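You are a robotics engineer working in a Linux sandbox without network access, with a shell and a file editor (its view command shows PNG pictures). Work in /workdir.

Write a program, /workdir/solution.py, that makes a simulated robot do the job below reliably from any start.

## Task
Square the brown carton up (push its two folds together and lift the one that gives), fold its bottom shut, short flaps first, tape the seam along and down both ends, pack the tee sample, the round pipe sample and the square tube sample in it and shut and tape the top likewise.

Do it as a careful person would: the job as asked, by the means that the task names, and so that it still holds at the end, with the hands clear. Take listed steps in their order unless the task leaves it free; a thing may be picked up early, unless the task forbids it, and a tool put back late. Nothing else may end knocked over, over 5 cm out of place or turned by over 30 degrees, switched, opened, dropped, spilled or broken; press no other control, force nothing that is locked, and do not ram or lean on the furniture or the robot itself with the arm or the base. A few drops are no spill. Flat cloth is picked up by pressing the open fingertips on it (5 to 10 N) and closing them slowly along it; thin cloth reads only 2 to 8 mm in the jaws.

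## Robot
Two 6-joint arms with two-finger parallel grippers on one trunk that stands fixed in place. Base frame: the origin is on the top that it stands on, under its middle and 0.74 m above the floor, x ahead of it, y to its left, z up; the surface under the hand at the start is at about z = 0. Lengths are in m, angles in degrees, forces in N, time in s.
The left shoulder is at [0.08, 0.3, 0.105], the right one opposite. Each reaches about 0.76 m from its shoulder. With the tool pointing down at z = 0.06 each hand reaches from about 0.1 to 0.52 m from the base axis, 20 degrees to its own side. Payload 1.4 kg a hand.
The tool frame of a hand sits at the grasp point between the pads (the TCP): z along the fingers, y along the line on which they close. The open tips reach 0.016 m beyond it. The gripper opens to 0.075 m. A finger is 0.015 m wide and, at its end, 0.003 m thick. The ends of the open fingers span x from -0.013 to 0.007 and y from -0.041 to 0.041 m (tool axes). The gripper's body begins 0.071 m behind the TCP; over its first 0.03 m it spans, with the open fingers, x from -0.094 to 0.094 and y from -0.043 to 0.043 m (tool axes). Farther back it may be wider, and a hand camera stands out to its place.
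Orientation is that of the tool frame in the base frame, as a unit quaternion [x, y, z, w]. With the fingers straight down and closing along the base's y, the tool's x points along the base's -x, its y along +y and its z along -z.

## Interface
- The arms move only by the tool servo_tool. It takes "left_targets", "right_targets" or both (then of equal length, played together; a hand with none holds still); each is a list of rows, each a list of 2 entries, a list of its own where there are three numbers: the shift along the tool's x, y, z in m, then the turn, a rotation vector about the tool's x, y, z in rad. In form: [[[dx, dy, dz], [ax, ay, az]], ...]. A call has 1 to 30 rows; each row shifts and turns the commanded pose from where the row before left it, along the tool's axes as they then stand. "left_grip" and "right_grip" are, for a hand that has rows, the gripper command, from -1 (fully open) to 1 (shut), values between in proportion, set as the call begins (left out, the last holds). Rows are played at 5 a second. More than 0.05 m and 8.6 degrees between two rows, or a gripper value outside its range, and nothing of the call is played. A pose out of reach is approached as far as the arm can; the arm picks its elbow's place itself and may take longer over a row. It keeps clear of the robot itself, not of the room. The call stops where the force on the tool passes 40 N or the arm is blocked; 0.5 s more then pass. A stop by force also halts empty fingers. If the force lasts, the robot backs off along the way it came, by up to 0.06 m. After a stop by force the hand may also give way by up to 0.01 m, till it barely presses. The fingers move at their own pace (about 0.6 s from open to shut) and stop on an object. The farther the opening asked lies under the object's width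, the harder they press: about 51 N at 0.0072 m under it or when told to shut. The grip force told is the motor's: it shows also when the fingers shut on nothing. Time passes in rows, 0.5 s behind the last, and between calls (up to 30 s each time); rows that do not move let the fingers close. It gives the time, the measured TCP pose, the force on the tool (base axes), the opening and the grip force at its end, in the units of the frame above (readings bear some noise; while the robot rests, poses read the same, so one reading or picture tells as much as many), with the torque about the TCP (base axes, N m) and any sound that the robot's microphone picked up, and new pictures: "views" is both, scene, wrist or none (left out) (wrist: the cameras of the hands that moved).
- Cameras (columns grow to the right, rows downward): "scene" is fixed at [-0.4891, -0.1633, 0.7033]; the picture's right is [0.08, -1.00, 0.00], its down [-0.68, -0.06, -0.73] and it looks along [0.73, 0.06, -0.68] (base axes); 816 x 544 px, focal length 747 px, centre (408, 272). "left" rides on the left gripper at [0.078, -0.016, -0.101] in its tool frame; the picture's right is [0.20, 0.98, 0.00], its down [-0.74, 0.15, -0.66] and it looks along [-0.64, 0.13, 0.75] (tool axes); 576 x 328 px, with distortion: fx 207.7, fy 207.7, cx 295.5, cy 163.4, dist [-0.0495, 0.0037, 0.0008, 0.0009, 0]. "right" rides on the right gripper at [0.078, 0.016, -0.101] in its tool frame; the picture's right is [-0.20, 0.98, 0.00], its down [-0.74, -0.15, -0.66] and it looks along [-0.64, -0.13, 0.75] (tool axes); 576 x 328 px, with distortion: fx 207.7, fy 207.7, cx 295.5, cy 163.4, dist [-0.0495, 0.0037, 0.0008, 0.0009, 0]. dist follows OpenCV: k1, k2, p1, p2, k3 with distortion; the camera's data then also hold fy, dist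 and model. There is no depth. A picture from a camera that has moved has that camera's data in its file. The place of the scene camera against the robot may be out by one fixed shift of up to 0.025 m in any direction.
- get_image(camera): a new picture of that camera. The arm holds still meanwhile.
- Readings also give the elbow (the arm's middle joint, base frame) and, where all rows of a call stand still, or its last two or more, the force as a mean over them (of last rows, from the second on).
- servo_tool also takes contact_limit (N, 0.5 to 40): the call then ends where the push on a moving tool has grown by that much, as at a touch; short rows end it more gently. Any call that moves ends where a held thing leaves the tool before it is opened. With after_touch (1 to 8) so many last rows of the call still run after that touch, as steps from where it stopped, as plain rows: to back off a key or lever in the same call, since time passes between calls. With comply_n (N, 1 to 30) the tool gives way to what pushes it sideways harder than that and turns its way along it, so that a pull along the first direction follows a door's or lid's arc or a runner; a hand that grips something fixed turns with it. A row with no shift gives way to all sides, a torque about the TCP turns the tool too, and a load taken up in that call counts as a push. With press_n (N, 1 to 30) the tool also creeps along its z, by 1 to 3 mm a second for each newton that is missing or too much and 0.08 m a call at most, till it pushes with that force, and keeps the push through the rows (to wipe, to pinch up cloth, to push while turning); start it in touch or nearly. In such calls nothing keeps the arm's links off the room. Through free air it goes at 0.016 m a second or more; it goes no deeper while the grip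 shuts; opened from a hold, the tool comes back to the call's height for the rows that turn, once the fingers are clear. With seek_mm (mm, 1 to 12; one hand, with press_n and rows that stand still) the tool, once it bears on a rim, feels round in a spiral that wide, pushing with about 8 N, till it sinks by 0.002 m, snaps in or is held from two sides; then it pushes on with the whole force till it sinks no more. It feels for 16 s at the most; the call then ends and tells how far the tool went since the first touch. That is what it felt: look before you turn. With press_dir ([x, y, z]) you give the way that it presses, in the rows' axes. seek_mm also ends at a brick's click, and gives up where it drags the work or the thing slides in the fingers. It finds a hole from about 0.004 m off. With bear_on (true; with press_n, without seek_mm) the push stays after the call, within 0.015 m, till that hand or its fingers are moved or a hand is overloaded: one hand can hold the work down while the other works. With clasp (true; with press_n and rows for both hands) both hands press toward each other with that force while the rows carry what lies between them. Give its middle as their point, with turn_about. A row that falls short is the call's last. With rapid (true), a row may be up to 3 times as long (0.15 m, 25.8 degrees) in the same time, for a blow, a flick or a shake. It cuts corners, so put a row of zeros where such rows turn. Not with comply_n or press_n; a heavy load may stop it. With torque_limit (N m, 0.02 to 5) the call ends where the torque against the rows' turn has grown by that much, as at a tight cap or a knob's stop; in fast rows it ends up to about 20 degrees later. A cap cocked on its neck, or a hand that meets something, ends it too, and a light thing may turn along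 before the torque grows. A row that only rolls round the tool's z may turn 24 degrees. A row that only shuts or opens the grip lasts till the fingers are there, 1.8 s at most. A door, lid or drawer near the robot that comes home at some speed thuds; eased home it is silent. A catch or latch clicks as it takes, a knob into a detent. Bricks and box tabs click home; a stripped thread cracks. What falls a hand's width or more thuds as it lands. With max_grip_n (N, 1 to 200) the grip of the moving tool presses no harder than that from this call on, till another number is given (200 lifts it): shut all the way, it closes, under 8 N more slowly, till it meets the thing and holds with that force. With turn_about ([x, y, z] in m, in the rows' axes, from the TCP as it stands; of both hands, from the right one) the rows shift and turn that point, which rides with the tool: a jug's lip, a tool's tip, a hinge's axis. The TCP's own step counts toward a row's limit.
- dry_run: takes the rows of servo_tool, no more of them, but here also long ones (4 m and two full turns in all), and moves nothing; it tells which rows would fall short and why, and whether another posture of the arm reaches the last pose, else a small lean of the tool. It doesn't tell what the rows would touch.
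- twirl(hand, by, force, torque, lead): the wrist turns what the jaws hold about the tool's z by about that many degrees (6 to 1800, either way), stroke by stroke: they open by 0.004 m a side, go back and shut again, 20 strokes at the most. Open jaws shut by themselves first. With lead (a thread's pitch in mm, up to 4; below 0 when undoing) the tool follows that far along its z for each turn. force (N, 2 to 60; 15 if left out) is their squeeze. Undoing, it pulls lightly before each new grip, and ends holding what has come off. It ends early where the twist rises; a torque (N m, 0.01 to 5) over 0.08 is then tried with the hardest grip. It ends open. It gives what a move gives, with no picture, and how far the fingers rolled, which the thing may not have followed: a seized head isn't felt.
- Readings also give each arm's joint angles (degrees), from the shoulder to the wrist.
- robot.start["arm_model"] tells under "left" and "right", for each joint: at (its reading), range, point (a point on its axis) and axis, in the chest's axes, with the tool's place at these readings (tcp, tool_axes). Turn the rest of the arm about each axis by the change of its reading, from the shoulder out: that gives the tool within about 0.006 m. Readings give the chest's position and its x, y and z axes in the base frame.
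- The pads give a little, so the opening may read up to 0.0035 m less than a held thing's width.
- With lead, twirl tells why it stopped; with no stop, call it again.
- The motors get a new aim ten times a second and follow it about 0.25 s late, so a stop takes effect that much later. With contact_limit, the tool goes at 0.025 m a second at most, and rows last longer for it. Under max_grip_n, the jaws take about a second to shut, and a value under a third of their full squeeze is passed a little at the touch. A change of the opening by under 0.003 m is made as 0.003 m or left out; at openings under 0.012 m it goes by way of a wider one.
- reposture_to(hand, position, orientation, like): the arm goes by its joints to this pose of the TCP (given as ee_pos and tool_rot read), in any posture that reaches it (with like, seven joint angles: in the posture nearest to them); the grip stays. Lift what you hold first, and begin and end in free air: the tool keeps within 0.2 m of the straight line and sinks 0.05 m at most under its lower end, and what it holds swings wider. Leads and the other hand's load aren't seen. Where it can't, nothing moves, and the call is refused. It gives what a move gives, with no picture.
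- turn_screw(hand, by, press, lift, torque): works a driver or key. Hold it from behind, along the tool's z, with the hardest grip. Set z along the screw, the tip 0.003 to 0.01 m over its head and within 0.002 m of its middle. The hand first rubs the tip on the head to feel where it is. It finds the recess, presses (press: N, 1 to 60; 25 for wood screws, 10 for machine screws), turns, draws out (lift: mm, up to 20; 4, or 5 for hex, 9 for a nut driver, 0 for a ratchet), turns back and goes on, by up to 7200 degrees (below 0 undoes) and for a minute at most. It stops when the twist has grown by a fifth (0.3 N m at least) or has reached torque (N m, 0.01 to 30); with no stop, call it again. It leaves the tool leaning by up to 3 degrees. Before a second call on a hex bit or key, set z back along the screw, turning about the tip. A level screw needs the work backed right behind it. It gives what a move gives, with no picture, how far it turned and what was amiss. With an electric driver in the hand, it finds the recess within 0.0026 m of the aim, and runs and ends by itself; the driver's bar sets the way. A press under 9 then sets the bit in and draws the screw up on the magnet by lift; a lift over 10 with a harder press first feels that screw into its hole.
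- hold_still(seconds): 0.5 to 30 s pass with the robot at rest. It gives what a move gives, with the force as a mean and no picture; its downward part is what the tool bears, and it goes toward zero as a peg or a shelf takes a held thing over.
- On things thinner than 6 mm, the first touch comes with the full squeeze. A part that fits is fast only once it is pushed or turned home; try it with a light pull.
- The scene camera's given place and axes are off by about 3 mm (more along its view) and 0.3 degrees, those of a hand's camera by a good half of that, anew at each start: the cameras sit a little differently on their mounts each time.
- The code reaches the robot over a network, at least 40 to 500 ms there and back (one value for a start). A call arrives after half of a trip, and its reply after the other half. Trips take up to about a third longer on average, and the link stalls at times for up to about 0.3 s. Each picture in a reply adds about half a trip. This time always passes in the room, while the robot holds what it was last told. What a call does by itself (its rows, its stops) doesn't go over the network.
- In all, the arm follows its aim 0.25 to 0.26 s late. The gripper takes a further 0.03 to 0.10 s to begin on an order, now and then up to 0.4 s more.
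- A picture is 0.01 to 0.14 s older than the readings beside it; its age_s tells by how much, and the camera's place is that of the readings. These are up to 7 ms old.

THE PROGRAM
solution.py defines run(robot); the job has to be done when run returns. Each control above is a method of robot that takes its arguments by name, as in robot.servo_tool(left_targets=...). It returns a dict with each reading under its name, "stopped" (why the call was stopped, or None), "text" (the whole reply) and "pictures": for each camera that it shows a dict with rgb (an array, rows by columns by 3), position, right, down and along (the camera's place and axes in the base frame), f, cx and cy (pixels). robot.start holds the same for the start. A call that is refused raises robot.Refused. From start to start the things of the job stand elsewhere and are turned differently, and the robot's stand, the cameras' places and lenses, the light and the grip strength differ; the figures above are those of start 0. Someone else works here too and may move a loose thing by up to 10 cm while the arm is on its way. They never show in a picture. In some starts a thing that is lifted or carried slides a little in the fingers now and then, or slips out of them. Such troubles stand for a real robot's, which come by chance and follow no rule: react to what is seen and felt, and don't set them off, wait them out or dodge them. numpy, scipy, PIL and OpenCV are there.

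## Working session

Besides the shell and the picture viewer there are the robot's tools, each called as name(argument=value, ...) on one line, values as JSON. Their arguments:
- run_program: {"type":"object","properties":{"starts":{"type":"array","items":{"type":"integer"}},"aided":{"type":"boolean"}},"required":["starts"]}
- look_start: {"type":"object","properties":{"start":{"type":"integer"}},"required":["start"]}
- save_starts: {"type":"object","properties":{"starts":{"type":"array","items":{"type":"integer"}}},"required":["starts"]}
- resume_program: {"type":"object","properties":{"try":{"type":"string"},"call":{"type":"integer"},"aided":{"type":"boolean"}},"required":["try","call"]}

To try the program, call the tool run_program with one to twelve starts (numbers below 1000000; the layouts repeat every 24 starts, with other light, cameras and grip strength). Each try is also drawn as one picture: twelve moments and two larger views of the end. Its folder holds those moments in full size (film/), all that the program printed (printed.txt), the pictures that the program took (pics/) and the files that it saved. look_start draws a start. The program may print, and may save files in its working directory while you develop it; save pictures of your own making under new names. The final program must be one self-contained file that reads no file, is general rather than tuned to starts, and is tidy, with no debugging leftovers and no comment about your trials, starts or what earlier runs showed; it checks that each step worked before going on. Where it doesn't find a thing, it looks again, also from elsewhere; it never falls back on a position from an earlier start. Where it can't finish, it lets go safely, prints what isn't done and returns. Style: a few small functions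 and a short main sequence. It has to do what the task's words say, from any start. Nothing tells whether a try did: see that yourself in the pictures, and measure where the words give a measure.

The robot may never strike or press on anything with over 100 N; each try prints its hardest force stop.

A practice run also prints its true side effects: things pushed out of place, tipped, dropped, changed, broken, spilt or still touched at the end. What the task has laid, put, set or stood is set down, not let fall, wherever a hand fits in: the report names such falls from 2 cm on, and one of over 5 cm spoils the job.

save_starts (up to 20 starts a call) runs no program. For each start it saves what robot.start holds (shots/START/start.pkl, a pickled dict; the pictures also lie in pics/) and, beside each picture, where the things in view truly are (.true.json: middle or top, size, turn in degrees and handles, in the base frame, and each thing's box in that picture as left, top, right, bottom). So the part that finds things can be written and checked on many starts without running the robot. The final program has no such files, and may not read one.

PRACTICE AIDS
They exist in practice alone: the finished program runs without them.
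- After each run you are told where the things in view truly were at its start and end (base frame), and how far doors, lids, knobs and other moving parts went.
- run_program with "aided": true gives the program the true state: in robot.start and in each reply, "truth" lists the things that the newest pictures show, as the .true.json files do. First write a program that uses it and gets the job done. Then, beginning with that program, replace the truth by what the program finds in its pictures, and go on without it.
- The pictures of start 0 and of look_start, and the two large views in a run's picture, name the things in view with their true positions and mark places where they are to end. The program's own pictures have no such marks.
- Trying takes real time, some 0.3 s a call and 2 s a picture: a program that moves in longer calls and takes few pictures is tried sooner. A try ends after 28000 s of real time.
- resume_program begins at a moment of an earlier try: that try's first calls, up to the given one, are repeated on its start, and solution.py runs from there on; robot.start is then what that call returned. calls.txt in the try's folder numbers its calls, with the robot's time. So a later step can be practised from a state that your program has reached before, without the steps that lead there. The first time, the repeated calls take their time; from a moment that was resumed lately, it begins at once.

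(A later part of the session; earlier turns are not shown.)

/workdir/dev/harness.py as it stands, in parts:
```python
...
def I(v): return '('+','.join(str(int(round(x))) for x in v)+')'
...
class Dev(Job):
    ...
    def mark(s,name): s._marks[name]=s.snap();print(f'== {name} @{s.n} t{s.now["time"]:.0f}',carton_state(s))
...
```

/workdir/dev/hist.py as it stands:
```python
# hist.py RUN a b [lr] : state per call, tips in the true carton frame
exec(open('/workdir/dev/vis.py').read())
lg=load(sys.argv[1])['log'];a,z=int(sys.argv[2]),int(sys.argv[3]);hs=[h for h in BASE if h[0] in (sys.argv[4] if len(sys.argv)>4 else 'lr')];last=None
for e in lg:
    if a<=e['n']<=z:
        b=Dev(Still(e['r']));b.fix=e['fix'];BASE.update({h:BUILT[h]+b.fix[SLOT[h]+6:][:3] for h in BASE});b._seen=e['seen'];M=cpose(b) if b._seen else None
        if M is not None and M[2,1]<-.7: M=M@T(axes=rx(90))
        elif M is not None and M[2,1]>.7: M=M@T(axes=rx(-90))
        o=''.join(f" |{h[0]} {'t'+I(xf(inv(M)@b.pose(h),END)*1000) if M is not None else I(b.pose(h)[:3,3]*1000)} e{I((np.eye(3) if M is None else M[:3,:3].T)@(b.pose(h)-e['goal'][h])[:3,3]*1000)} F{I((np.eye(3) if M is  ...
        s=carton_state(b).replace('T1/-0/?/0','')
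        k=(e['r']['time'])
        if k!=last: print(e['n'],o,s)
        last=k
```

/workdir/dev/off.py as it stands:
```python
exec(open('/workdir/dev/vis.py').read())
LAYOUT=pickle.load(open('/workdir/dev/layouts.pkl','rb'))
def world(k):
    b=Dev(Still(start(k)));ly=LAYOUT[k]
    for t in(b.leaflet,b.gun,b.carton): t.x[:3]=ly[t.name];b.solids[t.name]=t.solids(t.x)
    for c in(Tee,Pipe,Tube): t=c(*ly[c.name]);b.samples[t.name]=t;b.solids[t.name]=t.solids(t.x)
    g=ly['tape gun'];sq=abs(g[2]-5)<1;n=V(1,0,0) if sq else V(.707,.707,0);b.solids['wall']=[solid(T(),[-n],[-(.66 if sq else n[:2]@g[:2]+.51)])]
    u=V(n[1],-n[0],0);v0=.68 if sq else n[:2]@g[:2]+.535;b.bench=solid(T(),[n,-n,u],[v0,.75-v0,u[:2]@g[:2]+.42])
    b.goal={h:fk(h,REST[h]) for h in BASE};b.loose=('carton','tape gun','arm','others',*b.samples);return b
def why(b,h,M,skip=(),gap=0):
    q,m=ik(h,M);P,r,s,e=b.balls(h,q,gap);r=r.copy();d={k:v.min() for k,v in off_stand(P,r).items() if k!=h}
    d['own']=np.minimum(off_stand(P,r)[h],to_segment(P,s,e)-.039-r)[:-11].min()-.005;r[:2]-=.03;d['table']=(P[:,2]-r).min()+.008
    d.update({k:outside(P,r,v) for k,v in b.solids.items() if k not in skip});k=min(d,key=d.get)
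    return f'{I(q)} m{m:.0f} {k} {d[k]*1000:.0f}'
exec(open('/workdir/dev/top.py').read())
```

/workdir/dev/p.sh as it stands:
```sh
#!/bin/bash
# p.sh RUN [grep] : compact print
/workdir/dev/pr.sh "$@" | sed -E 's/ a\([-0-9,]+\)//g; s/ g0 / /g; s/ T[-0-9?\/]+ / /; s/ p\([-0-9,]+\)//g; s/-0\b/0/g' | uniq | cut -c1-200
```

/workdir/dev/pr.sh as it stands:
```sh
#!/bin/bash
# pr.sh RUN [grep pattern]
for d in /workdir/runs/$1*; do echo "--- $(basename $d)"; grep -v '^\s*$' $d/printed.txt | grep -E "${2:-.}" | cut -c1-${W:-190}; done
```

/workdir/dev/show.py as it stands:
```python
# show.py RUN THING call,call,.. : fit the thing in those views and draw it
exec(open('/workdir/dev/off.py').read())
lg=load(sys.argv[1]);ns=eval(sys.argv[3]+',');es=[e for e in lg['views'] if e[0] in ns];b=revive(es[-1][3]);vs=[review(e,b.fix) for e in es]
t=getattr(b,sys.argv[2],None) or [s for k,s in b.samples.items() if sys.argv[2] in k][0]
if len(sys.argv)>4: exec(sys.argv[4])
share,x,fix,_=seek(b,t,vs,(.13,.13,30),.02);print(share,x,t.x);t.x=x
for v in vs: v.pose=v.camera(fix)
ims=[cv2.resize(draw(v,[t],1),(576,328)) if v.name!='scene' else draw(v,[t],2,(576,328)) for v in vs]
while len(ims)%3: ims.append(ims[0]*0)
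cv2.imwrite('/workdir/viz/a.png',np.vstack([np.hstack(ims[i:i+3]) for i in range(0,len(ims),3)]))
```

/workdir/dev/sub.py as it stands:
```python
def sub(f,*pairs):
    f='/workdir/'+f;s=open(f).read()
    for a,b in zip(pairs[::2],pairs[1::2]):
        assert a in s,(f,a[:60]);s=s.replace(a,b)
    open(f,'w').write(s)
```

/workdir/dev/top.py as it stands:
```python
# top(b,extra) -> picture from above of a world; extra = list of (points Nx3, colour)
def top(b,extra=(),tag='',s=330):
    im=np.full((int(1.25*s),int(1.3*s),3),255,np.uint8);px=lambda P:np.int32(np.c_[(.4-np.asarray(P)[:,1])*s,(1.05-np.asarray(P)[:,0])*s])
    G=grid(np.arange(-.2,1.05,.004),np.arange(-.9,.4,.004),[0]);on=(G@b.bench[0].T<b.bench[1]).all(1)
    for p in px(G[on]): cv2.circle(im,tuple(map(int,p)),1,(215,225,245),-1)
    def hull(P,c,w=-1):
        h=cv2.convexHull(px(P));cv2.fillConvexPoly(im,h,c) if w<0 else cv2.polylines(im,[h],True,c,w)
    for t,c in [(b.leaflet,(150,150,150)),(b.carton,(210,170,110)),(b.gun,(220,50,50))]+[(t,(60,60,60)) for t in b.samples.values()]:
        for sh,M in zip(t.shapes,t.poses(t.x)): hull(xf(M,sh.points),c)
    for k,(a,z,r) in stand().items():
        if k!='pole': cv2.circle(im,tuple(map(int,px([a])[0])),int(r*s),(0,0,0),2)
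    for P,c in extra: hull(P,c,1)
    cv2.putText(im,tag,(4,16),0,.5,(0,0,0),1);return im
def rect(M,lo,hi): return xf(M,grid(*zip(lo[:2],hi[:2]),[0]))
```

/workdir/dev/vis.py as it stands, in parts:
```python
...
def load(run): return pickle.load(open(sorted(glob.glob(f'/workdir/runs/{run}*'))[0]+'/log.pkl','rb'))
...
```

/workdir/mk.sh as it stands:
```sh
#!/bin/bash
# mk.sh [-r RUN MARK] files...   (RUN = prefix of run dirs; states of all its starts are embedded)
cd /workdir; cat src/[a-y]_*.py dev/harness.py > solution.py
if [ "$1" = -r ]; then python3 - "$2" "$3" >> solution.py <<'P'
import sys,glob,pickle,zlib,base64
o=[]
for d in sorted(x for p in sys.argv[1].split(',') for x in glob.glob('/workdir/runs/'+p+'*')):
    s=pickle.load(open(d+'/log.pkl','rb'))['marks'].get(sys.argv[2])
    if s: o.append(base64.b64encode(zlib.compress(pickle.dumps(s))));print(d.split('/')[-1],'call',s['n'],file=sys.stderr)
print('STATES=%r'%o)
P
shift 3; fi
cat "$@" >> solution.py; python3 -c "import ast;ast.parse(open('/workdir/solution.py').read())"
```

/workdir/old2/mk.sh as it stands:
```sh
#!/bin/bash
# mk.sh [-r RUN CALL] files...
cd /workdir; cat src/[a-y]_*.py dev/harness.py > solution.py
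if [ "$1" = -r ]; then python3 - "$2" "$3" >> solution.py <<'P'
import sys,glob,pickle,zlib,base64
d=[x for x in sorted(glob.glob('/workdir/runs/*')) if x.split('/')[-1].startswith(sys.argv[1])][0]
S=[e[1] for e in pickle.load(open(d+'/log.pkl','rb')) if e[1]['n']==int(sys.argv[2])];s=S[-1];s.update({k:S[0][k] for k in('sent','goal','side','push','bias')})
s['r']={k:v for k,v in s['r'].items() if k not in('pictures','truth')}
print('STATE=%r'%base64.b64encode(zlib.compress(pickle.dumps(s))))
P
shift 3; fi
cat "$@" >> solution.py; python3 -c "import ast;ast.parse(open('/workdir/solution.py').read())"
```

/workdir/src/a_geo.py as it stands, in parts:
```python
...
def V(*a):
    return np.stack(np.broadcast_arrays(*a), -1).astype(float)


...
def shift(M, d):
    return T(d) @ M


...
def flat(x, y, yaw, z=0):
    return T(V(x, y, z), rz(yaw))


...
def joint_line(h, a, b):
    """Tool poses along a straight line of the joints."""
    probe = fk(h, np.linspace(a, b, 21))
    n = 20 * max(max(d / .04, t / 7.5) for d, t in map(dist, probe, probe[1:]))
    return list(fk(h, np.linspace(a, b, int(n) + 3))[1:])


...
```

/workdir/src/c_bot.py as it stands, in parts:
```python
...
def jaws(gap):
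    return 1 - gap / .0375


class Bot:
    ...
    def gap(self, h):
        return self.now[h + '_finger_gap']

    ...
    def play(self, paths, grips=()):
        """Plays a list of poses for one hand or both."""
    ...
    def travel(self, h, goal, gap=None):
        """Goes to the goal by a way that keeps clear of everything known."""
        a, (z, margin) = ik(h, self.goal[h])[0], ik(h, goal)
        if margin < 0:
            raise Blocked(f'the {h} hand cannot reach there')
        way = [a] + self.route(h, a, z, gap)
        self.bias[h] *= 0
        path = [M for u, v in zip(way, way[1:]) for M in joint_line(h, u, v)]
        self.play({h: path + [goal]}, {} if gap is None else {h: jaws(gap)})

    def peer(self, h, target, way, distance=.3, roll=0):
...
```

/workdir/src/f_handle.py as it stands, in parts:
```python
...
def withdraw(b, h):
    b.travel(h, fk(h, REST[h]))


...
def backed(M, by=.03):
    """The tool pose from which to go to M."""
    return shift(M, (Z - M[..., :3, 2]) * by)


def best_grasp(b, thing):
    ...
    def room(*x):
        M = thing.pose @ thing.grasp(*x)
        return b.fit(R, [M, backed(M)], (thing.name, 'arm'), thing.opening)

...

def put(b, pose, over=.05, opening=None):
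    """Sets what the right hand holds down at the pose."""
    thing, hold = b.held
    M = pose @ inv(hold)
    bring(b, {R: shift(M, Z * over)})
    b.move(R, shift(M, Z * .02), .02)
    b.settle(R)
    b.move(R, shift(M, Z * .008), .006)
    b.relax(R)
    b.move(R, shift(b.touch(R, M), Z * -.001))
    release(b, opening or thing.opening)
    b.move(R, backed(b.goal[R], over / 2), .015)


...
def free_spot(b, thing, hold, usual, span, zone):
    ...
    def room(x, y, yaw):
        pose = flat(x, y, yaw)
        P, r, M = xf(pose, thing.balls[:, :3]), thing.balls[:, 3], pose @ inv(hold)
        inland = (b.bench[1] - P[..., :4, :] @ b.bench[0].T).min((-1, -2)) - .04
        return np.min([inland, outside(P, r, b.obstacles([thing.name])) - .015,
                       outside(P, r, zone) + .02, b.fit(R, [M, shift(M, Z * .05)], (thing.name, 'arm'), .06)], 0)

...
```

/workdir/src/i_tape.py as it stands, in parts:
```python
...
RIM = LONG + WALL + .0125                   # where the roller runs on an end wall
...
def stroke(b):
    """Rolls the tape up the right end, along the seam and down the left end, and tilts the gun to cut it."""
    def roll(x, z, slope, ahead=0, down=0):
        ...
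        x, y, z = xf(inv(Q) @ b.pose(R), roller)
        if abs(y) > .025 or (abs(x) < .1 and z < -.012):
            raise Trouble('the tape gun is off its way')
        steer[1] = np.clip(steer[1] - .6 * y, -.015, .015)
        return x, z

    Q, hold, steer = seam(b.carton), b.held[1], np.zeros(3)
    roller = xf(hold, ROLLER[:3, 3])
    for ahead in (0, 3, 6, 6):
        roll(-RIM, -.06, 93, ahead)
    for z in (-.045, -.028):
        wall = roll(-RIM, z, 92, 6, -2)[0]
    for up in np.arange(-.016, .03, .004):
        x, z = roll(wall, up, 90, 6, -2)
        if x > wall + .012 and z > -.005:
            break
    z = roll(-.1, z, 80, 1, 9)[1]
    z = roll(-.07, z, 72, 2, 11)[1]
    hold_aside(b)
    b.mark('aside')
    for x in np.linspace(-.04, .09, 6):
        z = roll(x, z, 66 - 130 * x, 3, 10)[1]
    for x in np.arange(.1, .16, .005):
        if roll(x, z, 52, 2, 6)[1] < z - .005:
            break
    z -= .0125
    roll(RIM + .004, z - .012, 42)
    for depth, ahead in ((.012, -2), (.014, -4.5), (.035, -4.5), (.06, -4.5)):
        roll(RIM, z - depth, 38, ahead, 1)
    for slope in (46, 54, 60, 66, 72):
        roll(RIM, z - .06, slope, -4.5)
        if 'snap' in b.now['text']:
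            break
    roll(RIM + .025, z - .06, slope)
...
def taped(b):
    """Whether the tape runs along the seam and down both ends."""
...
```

resume_program(try="075_start12", call=459, aided=true)

```text
start 12: the program ran to its end; ended at 942 s after 165 calls; force stops 0; side effects: lab carton front top is still touched; lab tape gun is still touched; picture: runs/081_start12/film.png
truly, at the start (base frame, m): tee sample middle [0.763, -0.298, 0.018], turned 95.0 degrees; brown carton inside top [0.145, -0.155, 0.079], turned -72.0 degrees; round pipe sample middle [0.749, -0.124, 0.019], turned 77.0 degrees; square tube sample middle [0.68, -0.454, 0.015], turned -110.0 degrees; brown carton back top flap middle [0.318, -0.257, 0.011], turned to 0.0 degrees (shut 90.0, open 0.0); brown carton back wall middle [0.233, -0.284, 0.011], turned to 178.0 degrees (shut 90.0, open 0.0); red tape gun middle [0.471, -0.48, 0.029], turned 50.0 degrees; leaflet middle [0.466, 0.017, 0.133], turned -43.0 degrees; brown carton front top flap middle [0.273, -0.114, 0.002], turned to 0.0 degrees (shut 90.0, open 0.0); brown carton back bottom flap middle [0.149, -0.311, 0.011], turned to 0.0 degrees (shut 90.0, open 0.0); brown carton left top flap middle [0.258, -0.082, 0.008], turned to 0.0 degrees (shut 90.0, open 0.0); brown carton left wall middle [0.177, -0.108, 0.008], turned to 2.0 degrees (shut 90.0, open 0.0); brown carton front bottom flap middle [0.103, -0.168, 0.002], turned to 0.0 degrees (shut 90.0, open 0.0); brown carton left bottom flap middle [0.096, -0.133, 0.008], turned to 0.0 degrees (shut 90.0, open 0.0)
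truly, at the end (base frame, m): brown carton middle [0.111, -0.247, 0.127], turned -71.0 degrees; tee sample middle [0.763, -0.298, 0.018], turned 95.0 degrees; brown carton inside top [0.184, -0.222, 0.171], turned -71.0 degrees; round pipe sample middle [0.749, -0.124, 0.019], turned 77.0 degrees; square tube sample middle [0.68, -0.454, 0.015], turned -110.0 degrees; red tape gun middle [0.347, -0.231, 0.156], turned 54.0 degrees; brown carton back bottom flap middle [0.222, -0.215, 0.177], turned to 90.3 degrees (shut 90.0, open 0.0); brown carton right bottom flap middle [0.21, -0.294, 0.17], turned to 94.8 degrees (shut 90.0, open 0.0); brown carton back wall middle [0.258, -0.203, 0.127], turned to 92.5 degrees (shut 90.0, open 0.0); brown carton front bottom flap middle [0.147, -0.234, 0.177], turned to 90.3 degrees (shut 90.0, open 0.0); brown carton left bottom flap middle [0.159, -0.156, 0.17], turned to 95.1 degrees (shut 90.0, open 0.0); brown carton back top flap middle [0.258, -0.203, 0.038], turned to 0.2 degrees (shut 90.0, open 0.0); brown carton left wall middle [0.149, -0.119, 0.127], turned to 87.5 degrees (shut 90.0, open 0.0); brown carton front top flap middle [0.111, -0.247, 0.038], turned to 0.5 degrees (shut 90.0, open 0.0); brown carton left top flap middle [0.149, -0.12, 0.042], turned to 0.7 degrees (shut 90.0, open 0.0); leaflet middle [0.465, 0.017, 0.133], turned -43.0 degrees
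truly, parts that move: brown carton back top flap turns from 90 (shut) to 0 (open) degrees: 0 at the start, 0 to 1.3 on the way, 0.2 at the end; brown carton back wall turns from 90 (shut) to 0 (open) degrees: 178 at the start, 92.5 to 178 on the way, 92.5 at the end; brown carton front top flap turns from 90 (shut) to 0 (open) degrees: 0 at the start, 0 to 2 on the way, 0.5 at the end; brown carton back bottom flap turns from 90 (shut) to 0 (open) degrees: 0 at the start, 0 to 90.5 on the way, 90.3 at the end; brown carton left top flap turns from 90 (shut) to 0 (open) degrees: 0 at the start, 0 to 0.8 on the way, 0.7 at the end; brown carton left wall turns from 90 (shut) to 0 (open) degrees: 2 at the start, 2 to 87.5 on the way, 87.5 at the end; brown carton front bottom flap turns from 90 (shut) to 0 (open) degrees: 0 at the start, 0 to 90.5 on the way, 90.3 at the end; brown carton left bottom flap turns from 90 (shut) to 0 (open) degrees: 0 at the start, 0 to 95.4 on the way, 95.1 at the end
```

```bash
cd /workdir && dev/p.sh 081 | grep -v "pin"
```

```text
--- 081_start12
#464 find carton 3v 0.93 (297,-208,-45,93,96,53,94,48)  err (1,0)(0,0)
#477 find carton 3v 0.93 (316,-218,-47,93,96,53,94,48)  err (1,0)(0,0)
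#482 find carton 3v 0.92 (316,-217,-47,93,96,53,94,49)  err (1,1)(0,0)
#495 find carton 3v 0.87 (322,-214,-52,93,96,52,94,49)  err (1,0)(0,0)
#499 find tape gun 3v 0.77 (560,-414,42)  err (3,0)(1)
#513 find carton 3v 0.87 (325,-211,-52,92,96,53,94,52)  err (5,2)(0,-1)
#hold 0.62 (1,0,-4,2,-1,5)
#519 (0,0,0,0,0) ro (-143,5,-61) F (-1,1,-9) Y4 lean1 d(0,2,0) C(1,5)0
#525 hold |l e(-6,6,-9) F(0,-2,21) g43 W87.4 B95/95/90/90 C(321,-213,126)(-52,0,-90)
#528 find carton 3v 0.86 (322,-213,-52,92,90,90,90,90)  err (1,1)(0,0)
== held @532 t821 W87.4 B95/95/90/90 C(321,-213,126)(-52,0,-90)
#533 (-126,-60,93,0,0) ro (-129,0,-63) F (-8,0,1) Y0 lean0 d(0,1,0) C(0,1)0
#534 (-126,-60,93,3,0) ro (-127,1,-66) F (-10,1,2) Y0 lean0 d(-1,1,1) C(0,1)0
#535 (-126,-60,93,6,0) ro (-124,2,-67) F (-12,1,0) Y0 lean0 d(-2,0,3) C(0,1)0
#536 (-126,-60,93,6,0) ro (-124,0,-66) F (-11,3,0) Y-2 lean1 d(-2,0,2) C(0,1)0
#537 (-126,-45,92,6,-2) ro (-125,-3,-48) F (-7,2,-8) Y-4 lean1 d(-2,1,2) C(0,1)0 rip
#538 (-126,-28,92,6,-2) ro (-125,-2,-31) F (-1,0,-11) Y-5 lean1 d(-2,0,3) C(0,1)0
#539 (-125,-16,90,6,-2) ro (-124,-1,-19) F (-8,1,-9) Y-2 lean1 d(-1,2,2) C(0,1)0 rip
#540 (-125,-12,90,6,-2) ro (-125,0,-15) F (-6,2,-11) Y-2 lean1 d(-2,2,2) C(0,1)0
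#541 (-125,-8,90,6,-2) ro (-125,0,-13) F (-3,2,-11) Y0 lean1 d(-1,2,2) C(0,1)0
#542 (-125,-4,90,6,-2) ro (-122,0,-1) F (-2,3,-8) Y-1 lean1 d(-1,2,2) C(0,1)0 rip
#543 (-125,0,90,6,-2) ro (-117,0,5) F (-2,1,-7) Y-2 lean2 d(-2,1,3) C(0,1)0
#544 (-125,4,90,6,-2) ro (-54,9,9) F (1,1,-7) Y3 lean0 d(0,2,2) C(0,1)0 rip
#545 (-100,9,80,1,9) ro (-62,-3,7) F (-2,2,11) Y-3 lean0 d(4,3,3) C(0,1)0 rip
   dry every row is in reach
#547 (-70,7,72,2,11) ro (-54,-3,4) F (-4,3,11) Y0 lean0 d(3,4,7) C(0,1)0 rip
#555 side |l e(-1,2,-7) F(-1,0,16) W87.4 B95/95/90/90 C(322,-213,126)(-52,0,-90)
== aside @555 t849 W87.4 B95/95/90/90 C(322,-213,126)(-52,0,-90)
#557 (-40,4,71,3,10) ro (-22,-7,5) F (-5,1,9) Y-5 lean1 d(3,4,6) C(0,1)0 rip
#559 (-14,5,68,3,10) ro (7,-8,6) F (-3,-1,10) Y-4 lean2 d(2,5,6) C(0,1)0 rip
#561 (12,6,64,3,10) ro (41,-5,7) F (-4,-1,8) Y-3 lean3 d(2,5,4) C(0,1)0 rip
#563 (38,7,61,3,10) ro (74,-6,7) F (-4,-2,8) Y-1 lean2 d(2,6,4) C(0,1)0 rip
#565 (64,7,58,3,10) ro (105,-1,7) F (-2,-3,10) Y2 lean3 d(2,4,3) C(0,1)0 rip
#567 (90,7,54,3,10) ro (150,10,-29) F (-3,-2,-7) Y9 lean0 d(5,3,-2) C(0,1)0
#569 (100,-29,52,2,6) ro (140,5,-53) F (-1,-1,0) Y4 lean1 d(5,2,-2) C(0,1)0
#571 (130,-53,42,0,0) ro (131,7,-55) F (0,-2,0) Y11 lean-2 d(5,2,-2) C(0,1)0
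#573 (126,-53,38,-2,1) ro (122,6,-55) F (1,1,1) Y9 lean-2 d(6,2,-2) C(0,1)0
#575 (126,-55,38,-4,1) ro (121,4,-56) F (5,3,0) Y6 lean-2 d(7,2,-1) C(0,1)0
#577 (126,-76,38,-4,1) ro (121,1,-77) F (5,3,0) Y5 lean-2 d(7,2,-2) C(0,1)0
#579 (126,-101,38,-4,1) ro (122,0,-102) F (5,3,0) Y1 lean-2 d(6,1,-1) C(0,1)0 snap
#581 (126,-101,46,-4,0) ro (122,-1,-102) F (5,2,-9) Y3 lean-2 d(6,2,-1) C(0,1)0
#583 (126,-101,54,-4,0) ro (115,-1,-97) F (8,3,-7) Y-1 lean-3 d(7,2,-1) C(-9,0)2
#585 (126,-101,60,-4,0) ro (120,-4,-95) F (8,3,-6) Y-5 lean-3 d(7,2,0) C(-15,-1)3
#587 (126,-101,66,-4,0) ro (124,-5,-91) F (8,3,-4) Y-8 lean-2 d(7,2,0) C(-23,-2)4
#589 (126,-101,72,-4,0) ro (130,-9,-85) F (9,3,-3) Y-12 lean-1 d(7,2,0) C(-28,-3)5
#591 (152,-101,72,0,0) ro (159,5,-103) F (-3,-1,-6) Y6 lean-5 d(4,4,-2) C(-28,-3)5
#593 (152,45,66,0,0) ro (159,2,42) F (-4,-1,-11) Y2 lean-5 d(8,4,-2) C(-28,-3)5
== put @610 t919 W87.5 B95/95/90/90 C(342,-233,127)(-47,0,-90)
#613 find carton 3v 0.90 (344,-233,-47,92,94,90,94,90) err (2,0)(-1,0)
#tint (-99,-99,-99,-99,6,6,6,7,7,7,7,7,7,7,7,7,7,7,7,7,7,2,0,0,0)
#tint (-99,-99,-99,-99,6,6,6,7,7,7,7,7,7,7,8,7,7,7,7,7,7,2,0,0,0)
TROUBLE the tape does not cover the seam ['job:1915']
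== end @624 t942 W87.5 B95/95/90/90 C(185,-225,127)(-71,0,-90)
```

```bash
cd /workdir && python3 dev/hist.py 081 593 624 r | cut -c1-150; cat > dev/gz.py <<'E'
exec(open('/workdir/dev/off.py').read())
lg=load(sys.argv[1]);a,z=int(sys.argv[2]),int(sys.argv[3]);last=0
for e in lg['log']:
    if a<=e['n']<=z and e['r']['time']!=last:
        last=e['r']['time'];t=[v for k,v in e['seen'].items() if sys.argv[4] in k]
        print(e['n'],I(V(*e['r']['right_ee_pos'])*1000),'goal',I(e['goal'][R][:3,3]*1000),round(e['r']['right_finger_gap']*1000),t and (I(V(*t[0]['centre'])*1000),t[0].get('yaw')))
E
python3 dev/gz.py 081 593 624 gun
```

```text
593  |r t(-251,43,288) e(-5,2,-2) F(4,1,-11) g22 W87.5 B95/95/90/90 T1/?/0/? C(342,-233,126)(-47,0,-90)
595  |r t(-251,44,286) e(-5,1,-3) F(4,0,-11) g22 W87.5 B95/95/90/90 T1/?/0/? C(342,-233,127)(-47,0,-90)
597  |r t(-251,43,287) e(-5,1,-2) F(2,1,-10) g22 W87.5 B95/95/90/90 T1/?/?/? C(342,-233,127)(-47,0,-90)
598  |r t(307,90,97) e(1,113,167) F(-10,-5,-11) g22 W87.5 B95/95/90/90 T1/?/0/? C(342,-233,127)(-47,0,-90)
599  |r t(301,-29,-66) e(2,-3,8) F(-12,-4,-8) g22 W87.5 B95/95/90/90 T1/?/0/? C(342,-233,127)(-47,0,-90)
600  |r t(298,-29,-95) e(0,-2,9) F(1,0,-1) g22 W87.5 B95/95/90/90 T1/?/0/? C(342,-233,127)(-47,0,-90)
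601  |r t(300,-25,-100) e(2,1,4) F(-2,-1,-1) g22 W87.5 B95/95/90/90 T1/?/0/? C(342,-233,127)(-47,0,-90)
602  |r t(298,-25,-104) e(0,1,0) F(-13,-5,-6) g22 W87.5 B95/95/90/90 T1/?/0/? C(342,-233,127)(-47,0,-90)
603  |r t(298,-25,-103) e(0,1,0) F(-5,-2,-5) g22 W87.5 B95/95/90/90 T1/?/0/? C(342,-233,127)(-47,0,-90)
604  |r t(298,-25,-114) e(0,1,2) F(1,-1,1) g22 W87.5 B95/95/90/90 T1/?/0/? C(342,-233,127)(-47,0,-90)
605  |r t(297,-31,-120) e(-1,-4,-4) F(3,-1,2) g22 W87.5 B95/95/90/90 T1/?/0/? C(342,-233,127)(-47,0,-90)
606  |r t(297,-31,-121) e(-1,-4,-1) F(6,1,5) g22 W87.5 B95/95/90/90 T1/?/0/? C(342,-233,127)(-47,0,-90)
607  |r t(297,-31,-121) e(-1,-4,3) F(9,2,5) g22 W87.5 B95/95/90/90 T1/?/0/? C(342,-233,127)(-47,0,-90)
608  |r t(297,-31,-120) e(0,0,2) F(0,0,0) g22 W87.5 B95/95/90/90 T1/?/0/? C(342,-233,127)(-47,0,-90)
609  |r t(297,-31,-120) e(0,0,2) F(6,1,1) g60 W87.5 B95/95/90/90 T1/?/0/? C(342,-233,127)(-47,0,-90)
610  |r t(296,-33,-82) e(0,-1,-10) F(-1,0,-5) g60 W87.5 B95/95/90/90 T1/?/0/? C(342,-233,127)(-47,0,-90)
617  |r t(112,171,81) e(19,13,-20) F(1,6,2) g21 W87.5 B95/95/90/90 C(203,-245,127)(-91,0,-90)
618  |r t(88,149,81) e(-5,-10,-20) F(3,5,1) g21 W87.5 B95/95/90/90 C(204,-245,127)(-91,0,-90)
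621  |r t(78,112,82) e(-4,-21,-21) F(-1,4,1) g21 W87.5 B95/95/90/90 C(185,-225,127)(-71,0,-90)
622  |r t(86,120,82) e(4,-13,-21) F(2,5,2) g21 W87.5 B95/95/90/90 C(185,-225,127)(-71,0,-90)
593 (172,-22,426) goal (190,-34,419) 22 ('(200,-68,368)', -55.0)
595 (172,-22,425) goal (190,-34,419) 22 ('(201,-69,367)', -55.0)
597 (172,-22,426) goal (190,-34,419) 22 ('(200,-69,368)', -55.0)
598 (603,-398,249) goal (525,-469,69) 22 ('(620,-330,234)', 59.0)
599 (523,-482,84) goal (525,-469,69) 22 ('(557,-418,84)', 41.0)
600 (522,-480,55) goal (525,-469,39) 22 ('(556,-416,56)', 41.0)
601 (526,-479,50) goal (525,-469,39) 22 ('(559,-417,52)', 42.0)
602 (525,-478,46) goal (525,-469,39) 22 ('(558,-416,48)', 41.0)
603 (524,-477,46) goal (525,-469,39) 22 ('(557,-416,48)', 41.0)
604 (524,-478,36) goal (525,-469,27) 22 ('(557,-416,37)', 41.0)
605 (520,-480,29) goal (525,-469,27) 22 ('(554,-418,30)', 41.0)
606 (520,-480,29) goal (525,-469,23) 22 ('(554,-418,30)', 41.0)
607 (520,-480,29) goal (525,-469,19) 22 ('(554,-418,30)', 41.0)
608 (520,-480,29) goal (521,-471,21) 22 ('(554,-418,30)', 41.0)
609 (520,-480,29) goal (521,-471,21) 60 ('(555,-419,29)', 40.0)
610 (518,-481,68) goal (519,-472,71) 60 ('(555,-419,29)', 40.0)
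617 (366,-356,228) goal (354,-338,242) 21 ('(376,-405,157)', -115.0)
618 (342,-330,228) goal (354,-338,242) 21 ('(393,-361,161)', -61.0)
621 (306,-267,235) goal (328,-264,243) 21 ('(328,-236,148)', 73.0)
622 (315,-274,235) goal (328,-264,243) 21 ('(347,-231,156)', 54.0)
```

View /workdir/runs/081_start12/film.png

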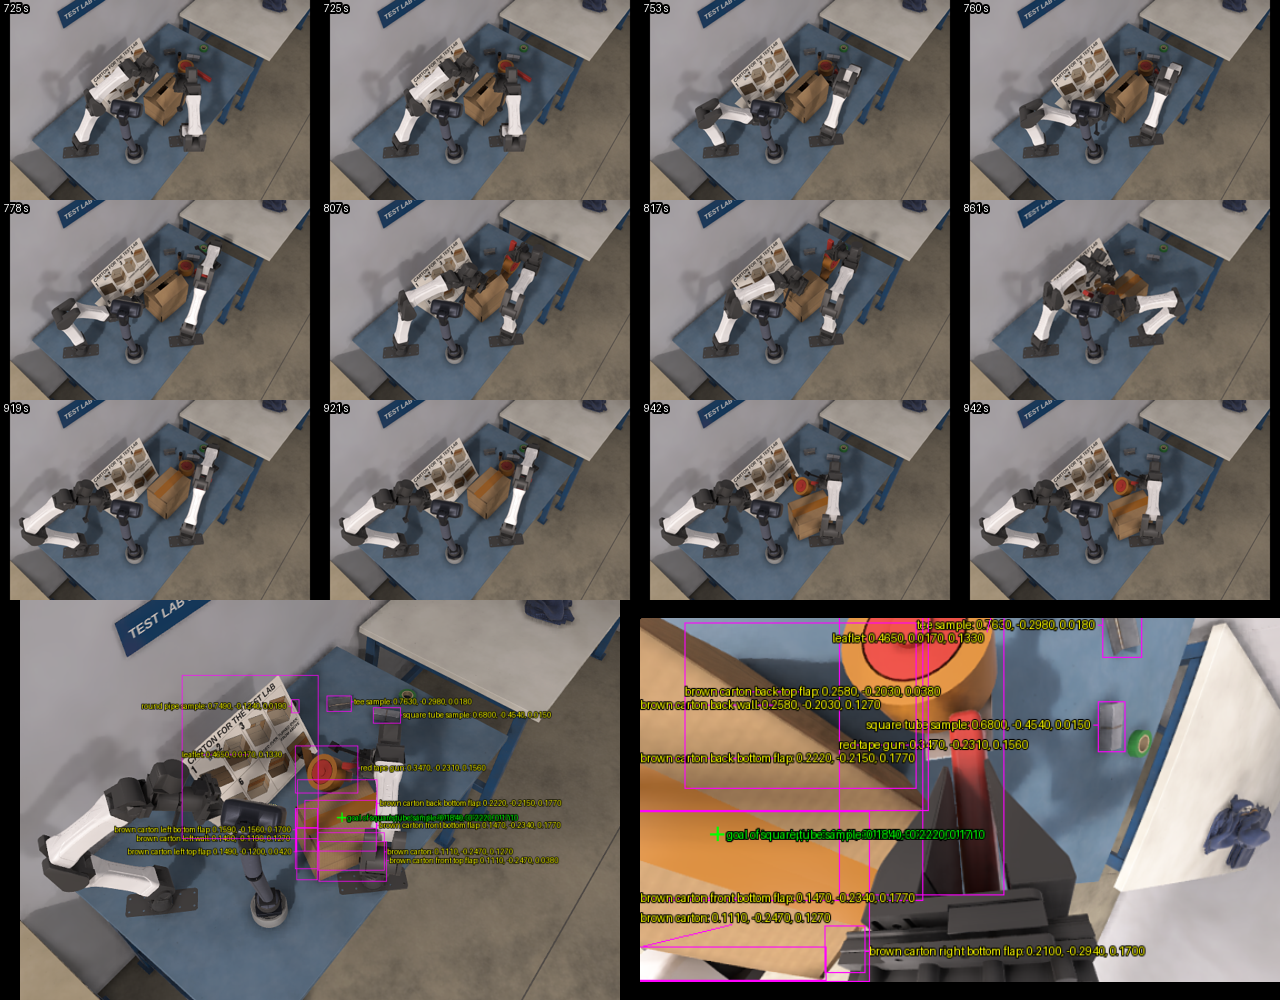

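```bash
cd /workdir && python3 - <<'E'
exec(open('dev/sub.py').read())
sub('src/i_tape.py','''    for ahead in (0, 3, 6, 6):
        roll(-RIM, -.06, 93, ahead)
    for z in (-.045, -.028):
        wall = roll(-RIM, z, 92, 6, -2)[0]
    for up in np.arange(-.016, .03, .004):
        x, z = roll(wall, up, 90, 6, -2)
''','''    for ahead in (0, 2.5, 5, 5):
        roll(-RIM, -.06, 93, ahead)
    for z in (-.045, -.028):
        wall = roll(-RIM, z, 92, 5, -2)[0]
    for up in np.arange(-.016, .03, .004):
        x, z = roll(wall, up, 90, 4.5, -2)
''','''    z = roll(-.1, z, 80, 1, 9)[1]
    z = roll(-.07, z, 72, 2, 11)[1]
''','''    z = roll(-.085, z, 80, 0, 9)[1]
    x, z = roll(-.06, z, 72, 0, 10)
''','''    for x in np.linspace(-.04, .09, 6):
        z = roll(x, z, 66 - 130 * x, 3, 10)[1]
    for x in np.arange(.1, .16, .005):
        if roll(x, z, 52, 2, 6)[1] < z - .005:
            break
''','''    aim = -.06
    while x < .085 and aim < .13:
        aim += np.clip((.095 - x) / 2, .008, .028)
        x, z = roll(aim, z, 66 - 120 * aim, 0, 10)
    for aim in np.arange(aim, .17, .005):
        if roll(aim, z, 54, 0, 5.5)[1] < z - .003:
            break
''')
sub('src/c_bot.py','''        path = [M for u, v in zip(way, way[1:]) for M in joint_line(h, u, v)]
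        self.play({h: path + [goal]}, {} if gap is None else {h: jaws(gap)})
''','''        path = [M for u, v in zip(way, way[1:]) for M in joint_line(h, u, v)] + [goal]
        if gap is None or abs(gap - self.gap(h)) < .003:
            return self.play({h: path})
        self.play({h: path[:3]})
        self.play({h: path[2:]}, {h: jaws(gap)})
''')
sub('src/f_handle.py','''def put(b, pose, over=.05, opening=None):''','''def put(b, pose, over=.06, opening=None):''','''[M, shift(M, Z * .05)]''','''[M, backed(M)]''')
E
./mk.sh -r 081_start12 held dev/j5.py 2>/dev/null; cat > dev/j5.py <<'E'
def job(b):
    place=flat(.557,-.414,41)
    stroke(b)
    withdraw(b, L)
    put(b, place)
    b.mark('put')
    print(taped(b))
E
./mk.sh -r 081_start12 held dev/j5.py
```

```text
081_start12 call 532
```

resume_program(try="081_start12", call=532, aided=true)

```text
start 12: the program ran to its end; ended at 940 s after 99 calls; force stops 0; side effects: none; picture: runs/082_start12/film.png
truly, at the start (base frame, m): tee sample middle [0.763, -0.298, 0.018], turned 95.0 degrees; brown carton inside top [0.145, -0.155, 0.079], turned -72.0 degrees; round pipe sample middle [0.749, -0.124, 0.019], turned 77.0 degrees; square tube sample middle [0.68, -0.454, 0.015], turned -110.0 degrees; brown carton back top flap middle [0.318, -0.257, 0.011], turned to 0.0 degrees (shut 90.0, open 0.0); brown carton back wall middle [0.233, -0.284, 0.011], turned to 178.0 degrees (shut 90.0, open 0.0); red tape gun middle [0.471, -0.48, 0.029], turned 50.0 degrees; leaflet middle [0.466, 0.017, 0.133], turned -43.0 degrees; brown carton front top flap middle [0.273, -0.114, 0.002], turned to 0.0 degrees (shut 90.0, open 0.0); brown carton back bottom flap middle [0.149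, -0.311, 0.011], turned to 0.0 degrees (shut 90.0, open 0.0); brown carton left top flap middle [0.258, -0.082, 0.008], turned to 0.0 degrees (shut 90.0, open 0.0); brown carton left wall middle [0.177, -0.108, 0.008], turned to 2.0 degrees (shut 90.0, open 0.0); brown carton front bottom flap middle [0.103, -0.168, 0.002], turned to 0.0 degrees (shut 90.0, open 0.0); brown carton left bottom flap middle [0.096, -0.133, 0.008], turned to 0.0 degrees (shut 90.0, open 0.0)
truly, at the end (base frame, m): brown carton middle [0.259, -0.259, 0.127], turned -52.0 degrees; tee sample middle [0.763, -0.298, 0.018], turned 95.0 degrees; brown carton inside top [0.319, -0.211, 0.171], turned -52.0 degrees; round pipe sample middle [0.749, -0.124, 0.019], turned 77.0 degrees; square tube sample middle [0.68, -0.454, 0.015], turned -110.0 degrees; brown carton front bottom flap middle [0.289, -0.235, 0.177], turned to 90.3 degrees (shut 90.0, open 0.0); brown carton back bottom flap middle [0.354, -0.192, 0.177], turned to 90.4 degrees (shut 90.0, open 0.0); brown carton right bottom flap middle [0.368, -0.27, 0.17], turned to 94.9 degrees (shut 90.0, open 0.0); brown carton left bottom flap middle [0.274, -0.157, 0.17], turned to 95.3 degrees (shut 90.0, open 0.0); brown carton right wall middle [0.391, -0.301, 0.127], turned to 87.5 degrees (shut 90.0, open 0.0); brown carton back wall middle [0.384, -0.168, 0.127], turned to 92.5 degrees (shut 90.0, open 0.0); brown carton left wall middle [0.252, -0.126, 0.127], turned to 87.5 degrees (shut 90.0, open 0.0); brown carton front top flap middle [0.26, -0.258, 0.038], turned to 0.7 degrees (shut 90.0, open 0.0); brown carton left top flap middle [0.252, -0.126, 0.042], turned to 0.8 degrees (shut 90.0, open 0.0); leaflet middle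 [0.465, 0.017, 0.133], turned -43.0 degrees; red tape gun middle [0.553, -0.416, 0.029], turned 41.0 degrees
truly, parts that move: brown carton back top flap turns from 90 (shut) to 0 (open) degrees: 0 at the start, 0 to 1.4 on the way, 1 at the end; brown carton back wall turns from 90 (shut) to 0 (open) degrees: 178 at the start, 92.5 to 178 on the way, 92.5 at the end; brown carton front top flap turns from 90 (shut) to 0 (open) degrees: 0 at the start, 0 to 2 on the way, 0.7 at the end; brown carton back bottom flap turns from 90 (shut) to 0 (open) degrees: 0 at the start, 0 to 90.5 on the way, 90.4 at the end; brown carton left top flap turns from 90 (shut) to 0 (open) degrees: 0 at the start, 0 to 0.8 on the way, 0.8 at the end; brown carton left wall turns from 90 (shut) to 0 (open) degrees: 2 at the start, 2 to 87.5 on the way, 87.5 at the end; brown carton front bottom flap turns from 90 (shut) to 0 (open) degrees: 0 at the start, 0 to 90.5 on the way, 90.3 at the end; brown carton left bottom flap turns from 90 (shut) to 0 (open) degrees: 0 at the start, 0 to 95.4 on the way, 95.3 at the end
```

```bash
cd /workdir && dev/p.sh 082 | grep -v "pin"
```

```text
--- 082_start12
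#533 (-126,-60,93,0,0) ro (-129,-1,-62) F (-8,1,0) Y-1 lean0 d(0,2,0) C(0,1)0
#534 (-126,-60,93,2,0) ro (-128,1,-64) F (-9,-1,1) Y0 lean0 d(0,1,1) C(0,1)0
#535 (-126,-60,93,5,0) ro (-126,2,-66) F (-11,1,0) Y-1 lean0 d(-1,0,3) C(0,1)0
#536 (-126,-60,93,5,0) ro (-125,1,-66) F (-11,2,1) Y-1 lean0 d(-2,1,2) C(0,1)0
#537 (-126,-45,92,5,-2) ro (-126,-3,-46) F (-6,2,-9) Y-4 lean1 d(-1,1,1) C(0,1)0 rip
#538 (-126,-28,92,5,-2) ro (-127,-1,-30) F (0,0,-11) Y-4 lean2 d(0,1,2) C(0,1)0 rip
#539 (-127,-16,90,4,-2) ro (-126,-1,-16) F (-5,1,-10) Y-3 lean1 d(-1,1,1) C(0,1)0 rip
#540 (-127,-12,90,4,-2) ro (-126,-1,-16) F (-3,0,-10) Y-3 lean1 d(-2,1,1) C(0,1)0
#541 (-127,-8,90,4,-2) ro (-127,-1,-7) F (-2,0,-9) Y-2 lean1 d(-1,2,1) C(0,1)0
#542 (-127,-4,90,4,-2) ro (-124,1,0) F (0,0,-8) Y-2 lean1 d(0,1,2) C(0,1)0
#543 (-127,0,90,4,-2) ro (-120,1,5) F (0,0,-8) Y-2 lean2 d(0,2,2) C(0,1)0 rip
#544 (-127,4,90,4,-2) ro (-90,3,10) F (1,2,-6) Y-1 lean2 d(0,2,1) C(0,1)0
#545 (-85,10,80,0,9) ro (-83,-2,9) F (-1,2,7) Y-2 lean1 d(3,2,2) C(0,1)0 rip
   dry every row is in reach
#547 (-60,9,72,0,10) ro (-65,-1,6) F (-3,1,8) Y2 lean0 d(3,3,5) C(0,1)0 rip
#555 side |l e(-1,1,-8) F(2,-3,17) W87.4 B95/95/90/90 C(321,-213,126)(-52,0,-90)
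== aside @555 t848 W87.4 B95/95/90/90 C(321,-213,126)(-52,0,-90)
#557 (-32,6,70,0,10) ro (-38,-2,7) F (-3,-1,7) Y0 lean0 d(3,3,4) C(0,1)0 rip
#559 (-4,7,66,0,10) ro (-7,-1,7) F (-3,-2,6) Y2 lean0 d(3,4,4) C(0,1)0 rip
#561 (24,7,63,0,10) ro (21,1,7) F (-4,0,8) Y4 lean0 d(1,4,4) C(0,1)0 rip
#563 (52,7,60,0,10) ro (46,3,7) F (-3,-2,8) Y7 lean-1 d(2,4,3) C(0,1)0 rip, rip
#565 (77,7,57,0,10) ro (63,5,8) F (-2,-2,8) Y8 lean-2 d(3,3,1) C(0,1)0 rip
#567 (93,8,55,0,10) ro (76,5,9) F (-5,-1,0) Y6 lean-3 d(4,2,0) C(0,1)0
#569 (102,9,54,0,10) ro (85,3,10) F (-5,0,1) Y6 lean-4 d(4,3,0) C(0,1)0 rip
#571 (102,10,54,0,6) ro (90,-1,10) F (-4,4,-4) Y1 lean-2 d(5,3,-1) C(0,1)0
#573 (107,10,54,0,6) ro (99,-3,10) F (-4,0,-4) Y-2 lean-2 d(4,2,-1) C(0,1)0 rip
#575 (112,10,54,0,6) ro (104,-2,10) F (-4,0,-4) Y-1 lean-1 d(5,2,-1) C(0,1)0
#577 (117,10,54,0,6) ro (117,-2,8) F (-4,-2,-7) Y-2 lean-1 d(6,1,-1) C(0,1)0
#579 (122,10,54,0,6) ro (142,-2,-7) F (-2,-1,-5) Y-2 lean-1 d(6,2,-2) C(0,1)0
#581 (130,-15,42,0,0) ro (133,0,-17) F (-1,-1,1) Y-1 lean0 d(6,1,-2) C(0,1)0
#583 (126,-15,38,-2,1) ro (123,3,-17) F (1,-2,0) Y1 lean-1 d(6,0,-2) C(0,1)0
#585 (126,-17,38,-4,1) ro (121,3,-17) F (4,1,0) Y1 lean-1 d(7,1,-1) C(0,1)0
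#587 (126,-38,38,-4,1) ro (121,2,-35) F (4,3,0) Y-1 lean-1 d(7,1,-2) C(0,1)0 rip
#589 (126,-63,38,-4,1) ro (122,0,-62) F (5,1,0) Y-3 lean-1 d(6,0,-2) C(0,1)0 rip
#591 (126,-63,46,-4,0) ro (122,-1,-63) F (5,2,-8) Y-3 lean-1 d(6,1,-2) C(0,1)0
#593 (126,-63,54,-4,0) ro (121,-1,-63) F (6,2,-8) Y-2 lean-1 d(7,1,-1) C(0,1)0
#595 (126,-63,60,-4,0) ro (123,-2,-61) F (7,2,-7) Y-5 lean0 d(7,0,-1) C(0,1)0 snap
#597 (152,-63,60,0,0) ro (155,-2,-68) F (-6,0,-9) Y-3 lean0 d(5,1,-3) C(0,1)0
#599 (152,45,66,0,0) ro (161,-4,43) F (-1,4,-12) Y-2 lean0 d(8,3,-3) C(0,1)0
== put @616 t916 W87.5 B95/95/90/90 C(321,-213,127)(-52,0,-90)
#619 find carton 3v 0.92 (324,-214,-52,92,94,90,94,90) err (2,0)(-1,0)
#tint (-99,-99,-99,-99,7,6,6,7,7,7,7,8,8,7,7,7,7,7,7,7,7,8,7,7,7)
#tint (-99,-99,-99,-99,7,6,6,7,7,7,7,8,8,7,7,7,8,8,7,7,7,8,7,7,7)
False
== end @631 t940 W87.5 B95/95/90/90 C(321,-213,127)(-51,0,-90)
```

```bash
cd /workdir && python3 - <<'E'
import pickle
lg=pickle.load(open('runs/082_start12/log.pkl','rb'));print([(e[0],e[1]) for e in lg['views']])
E
python3 dev/show.py 082 carton 617,618,619,623,624,625,626,630,631
```

```text
[(617, 'left'), (618, 'right'), (619, 'scene'), (620, 'left'), (621, 'right'), (622, 'scene'), (626, 'right'), (627, 'scene'), (630, 'right'), (631, 'scene')]
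0.8767123287671232 [  0.3238  -0.213  -51.9295  92.4658  93.9902  89.1723  94.      89.5646] [  0.3237  -0.214  -52.0999  92.1587  94.      89.6327  94.      89.7817]
```

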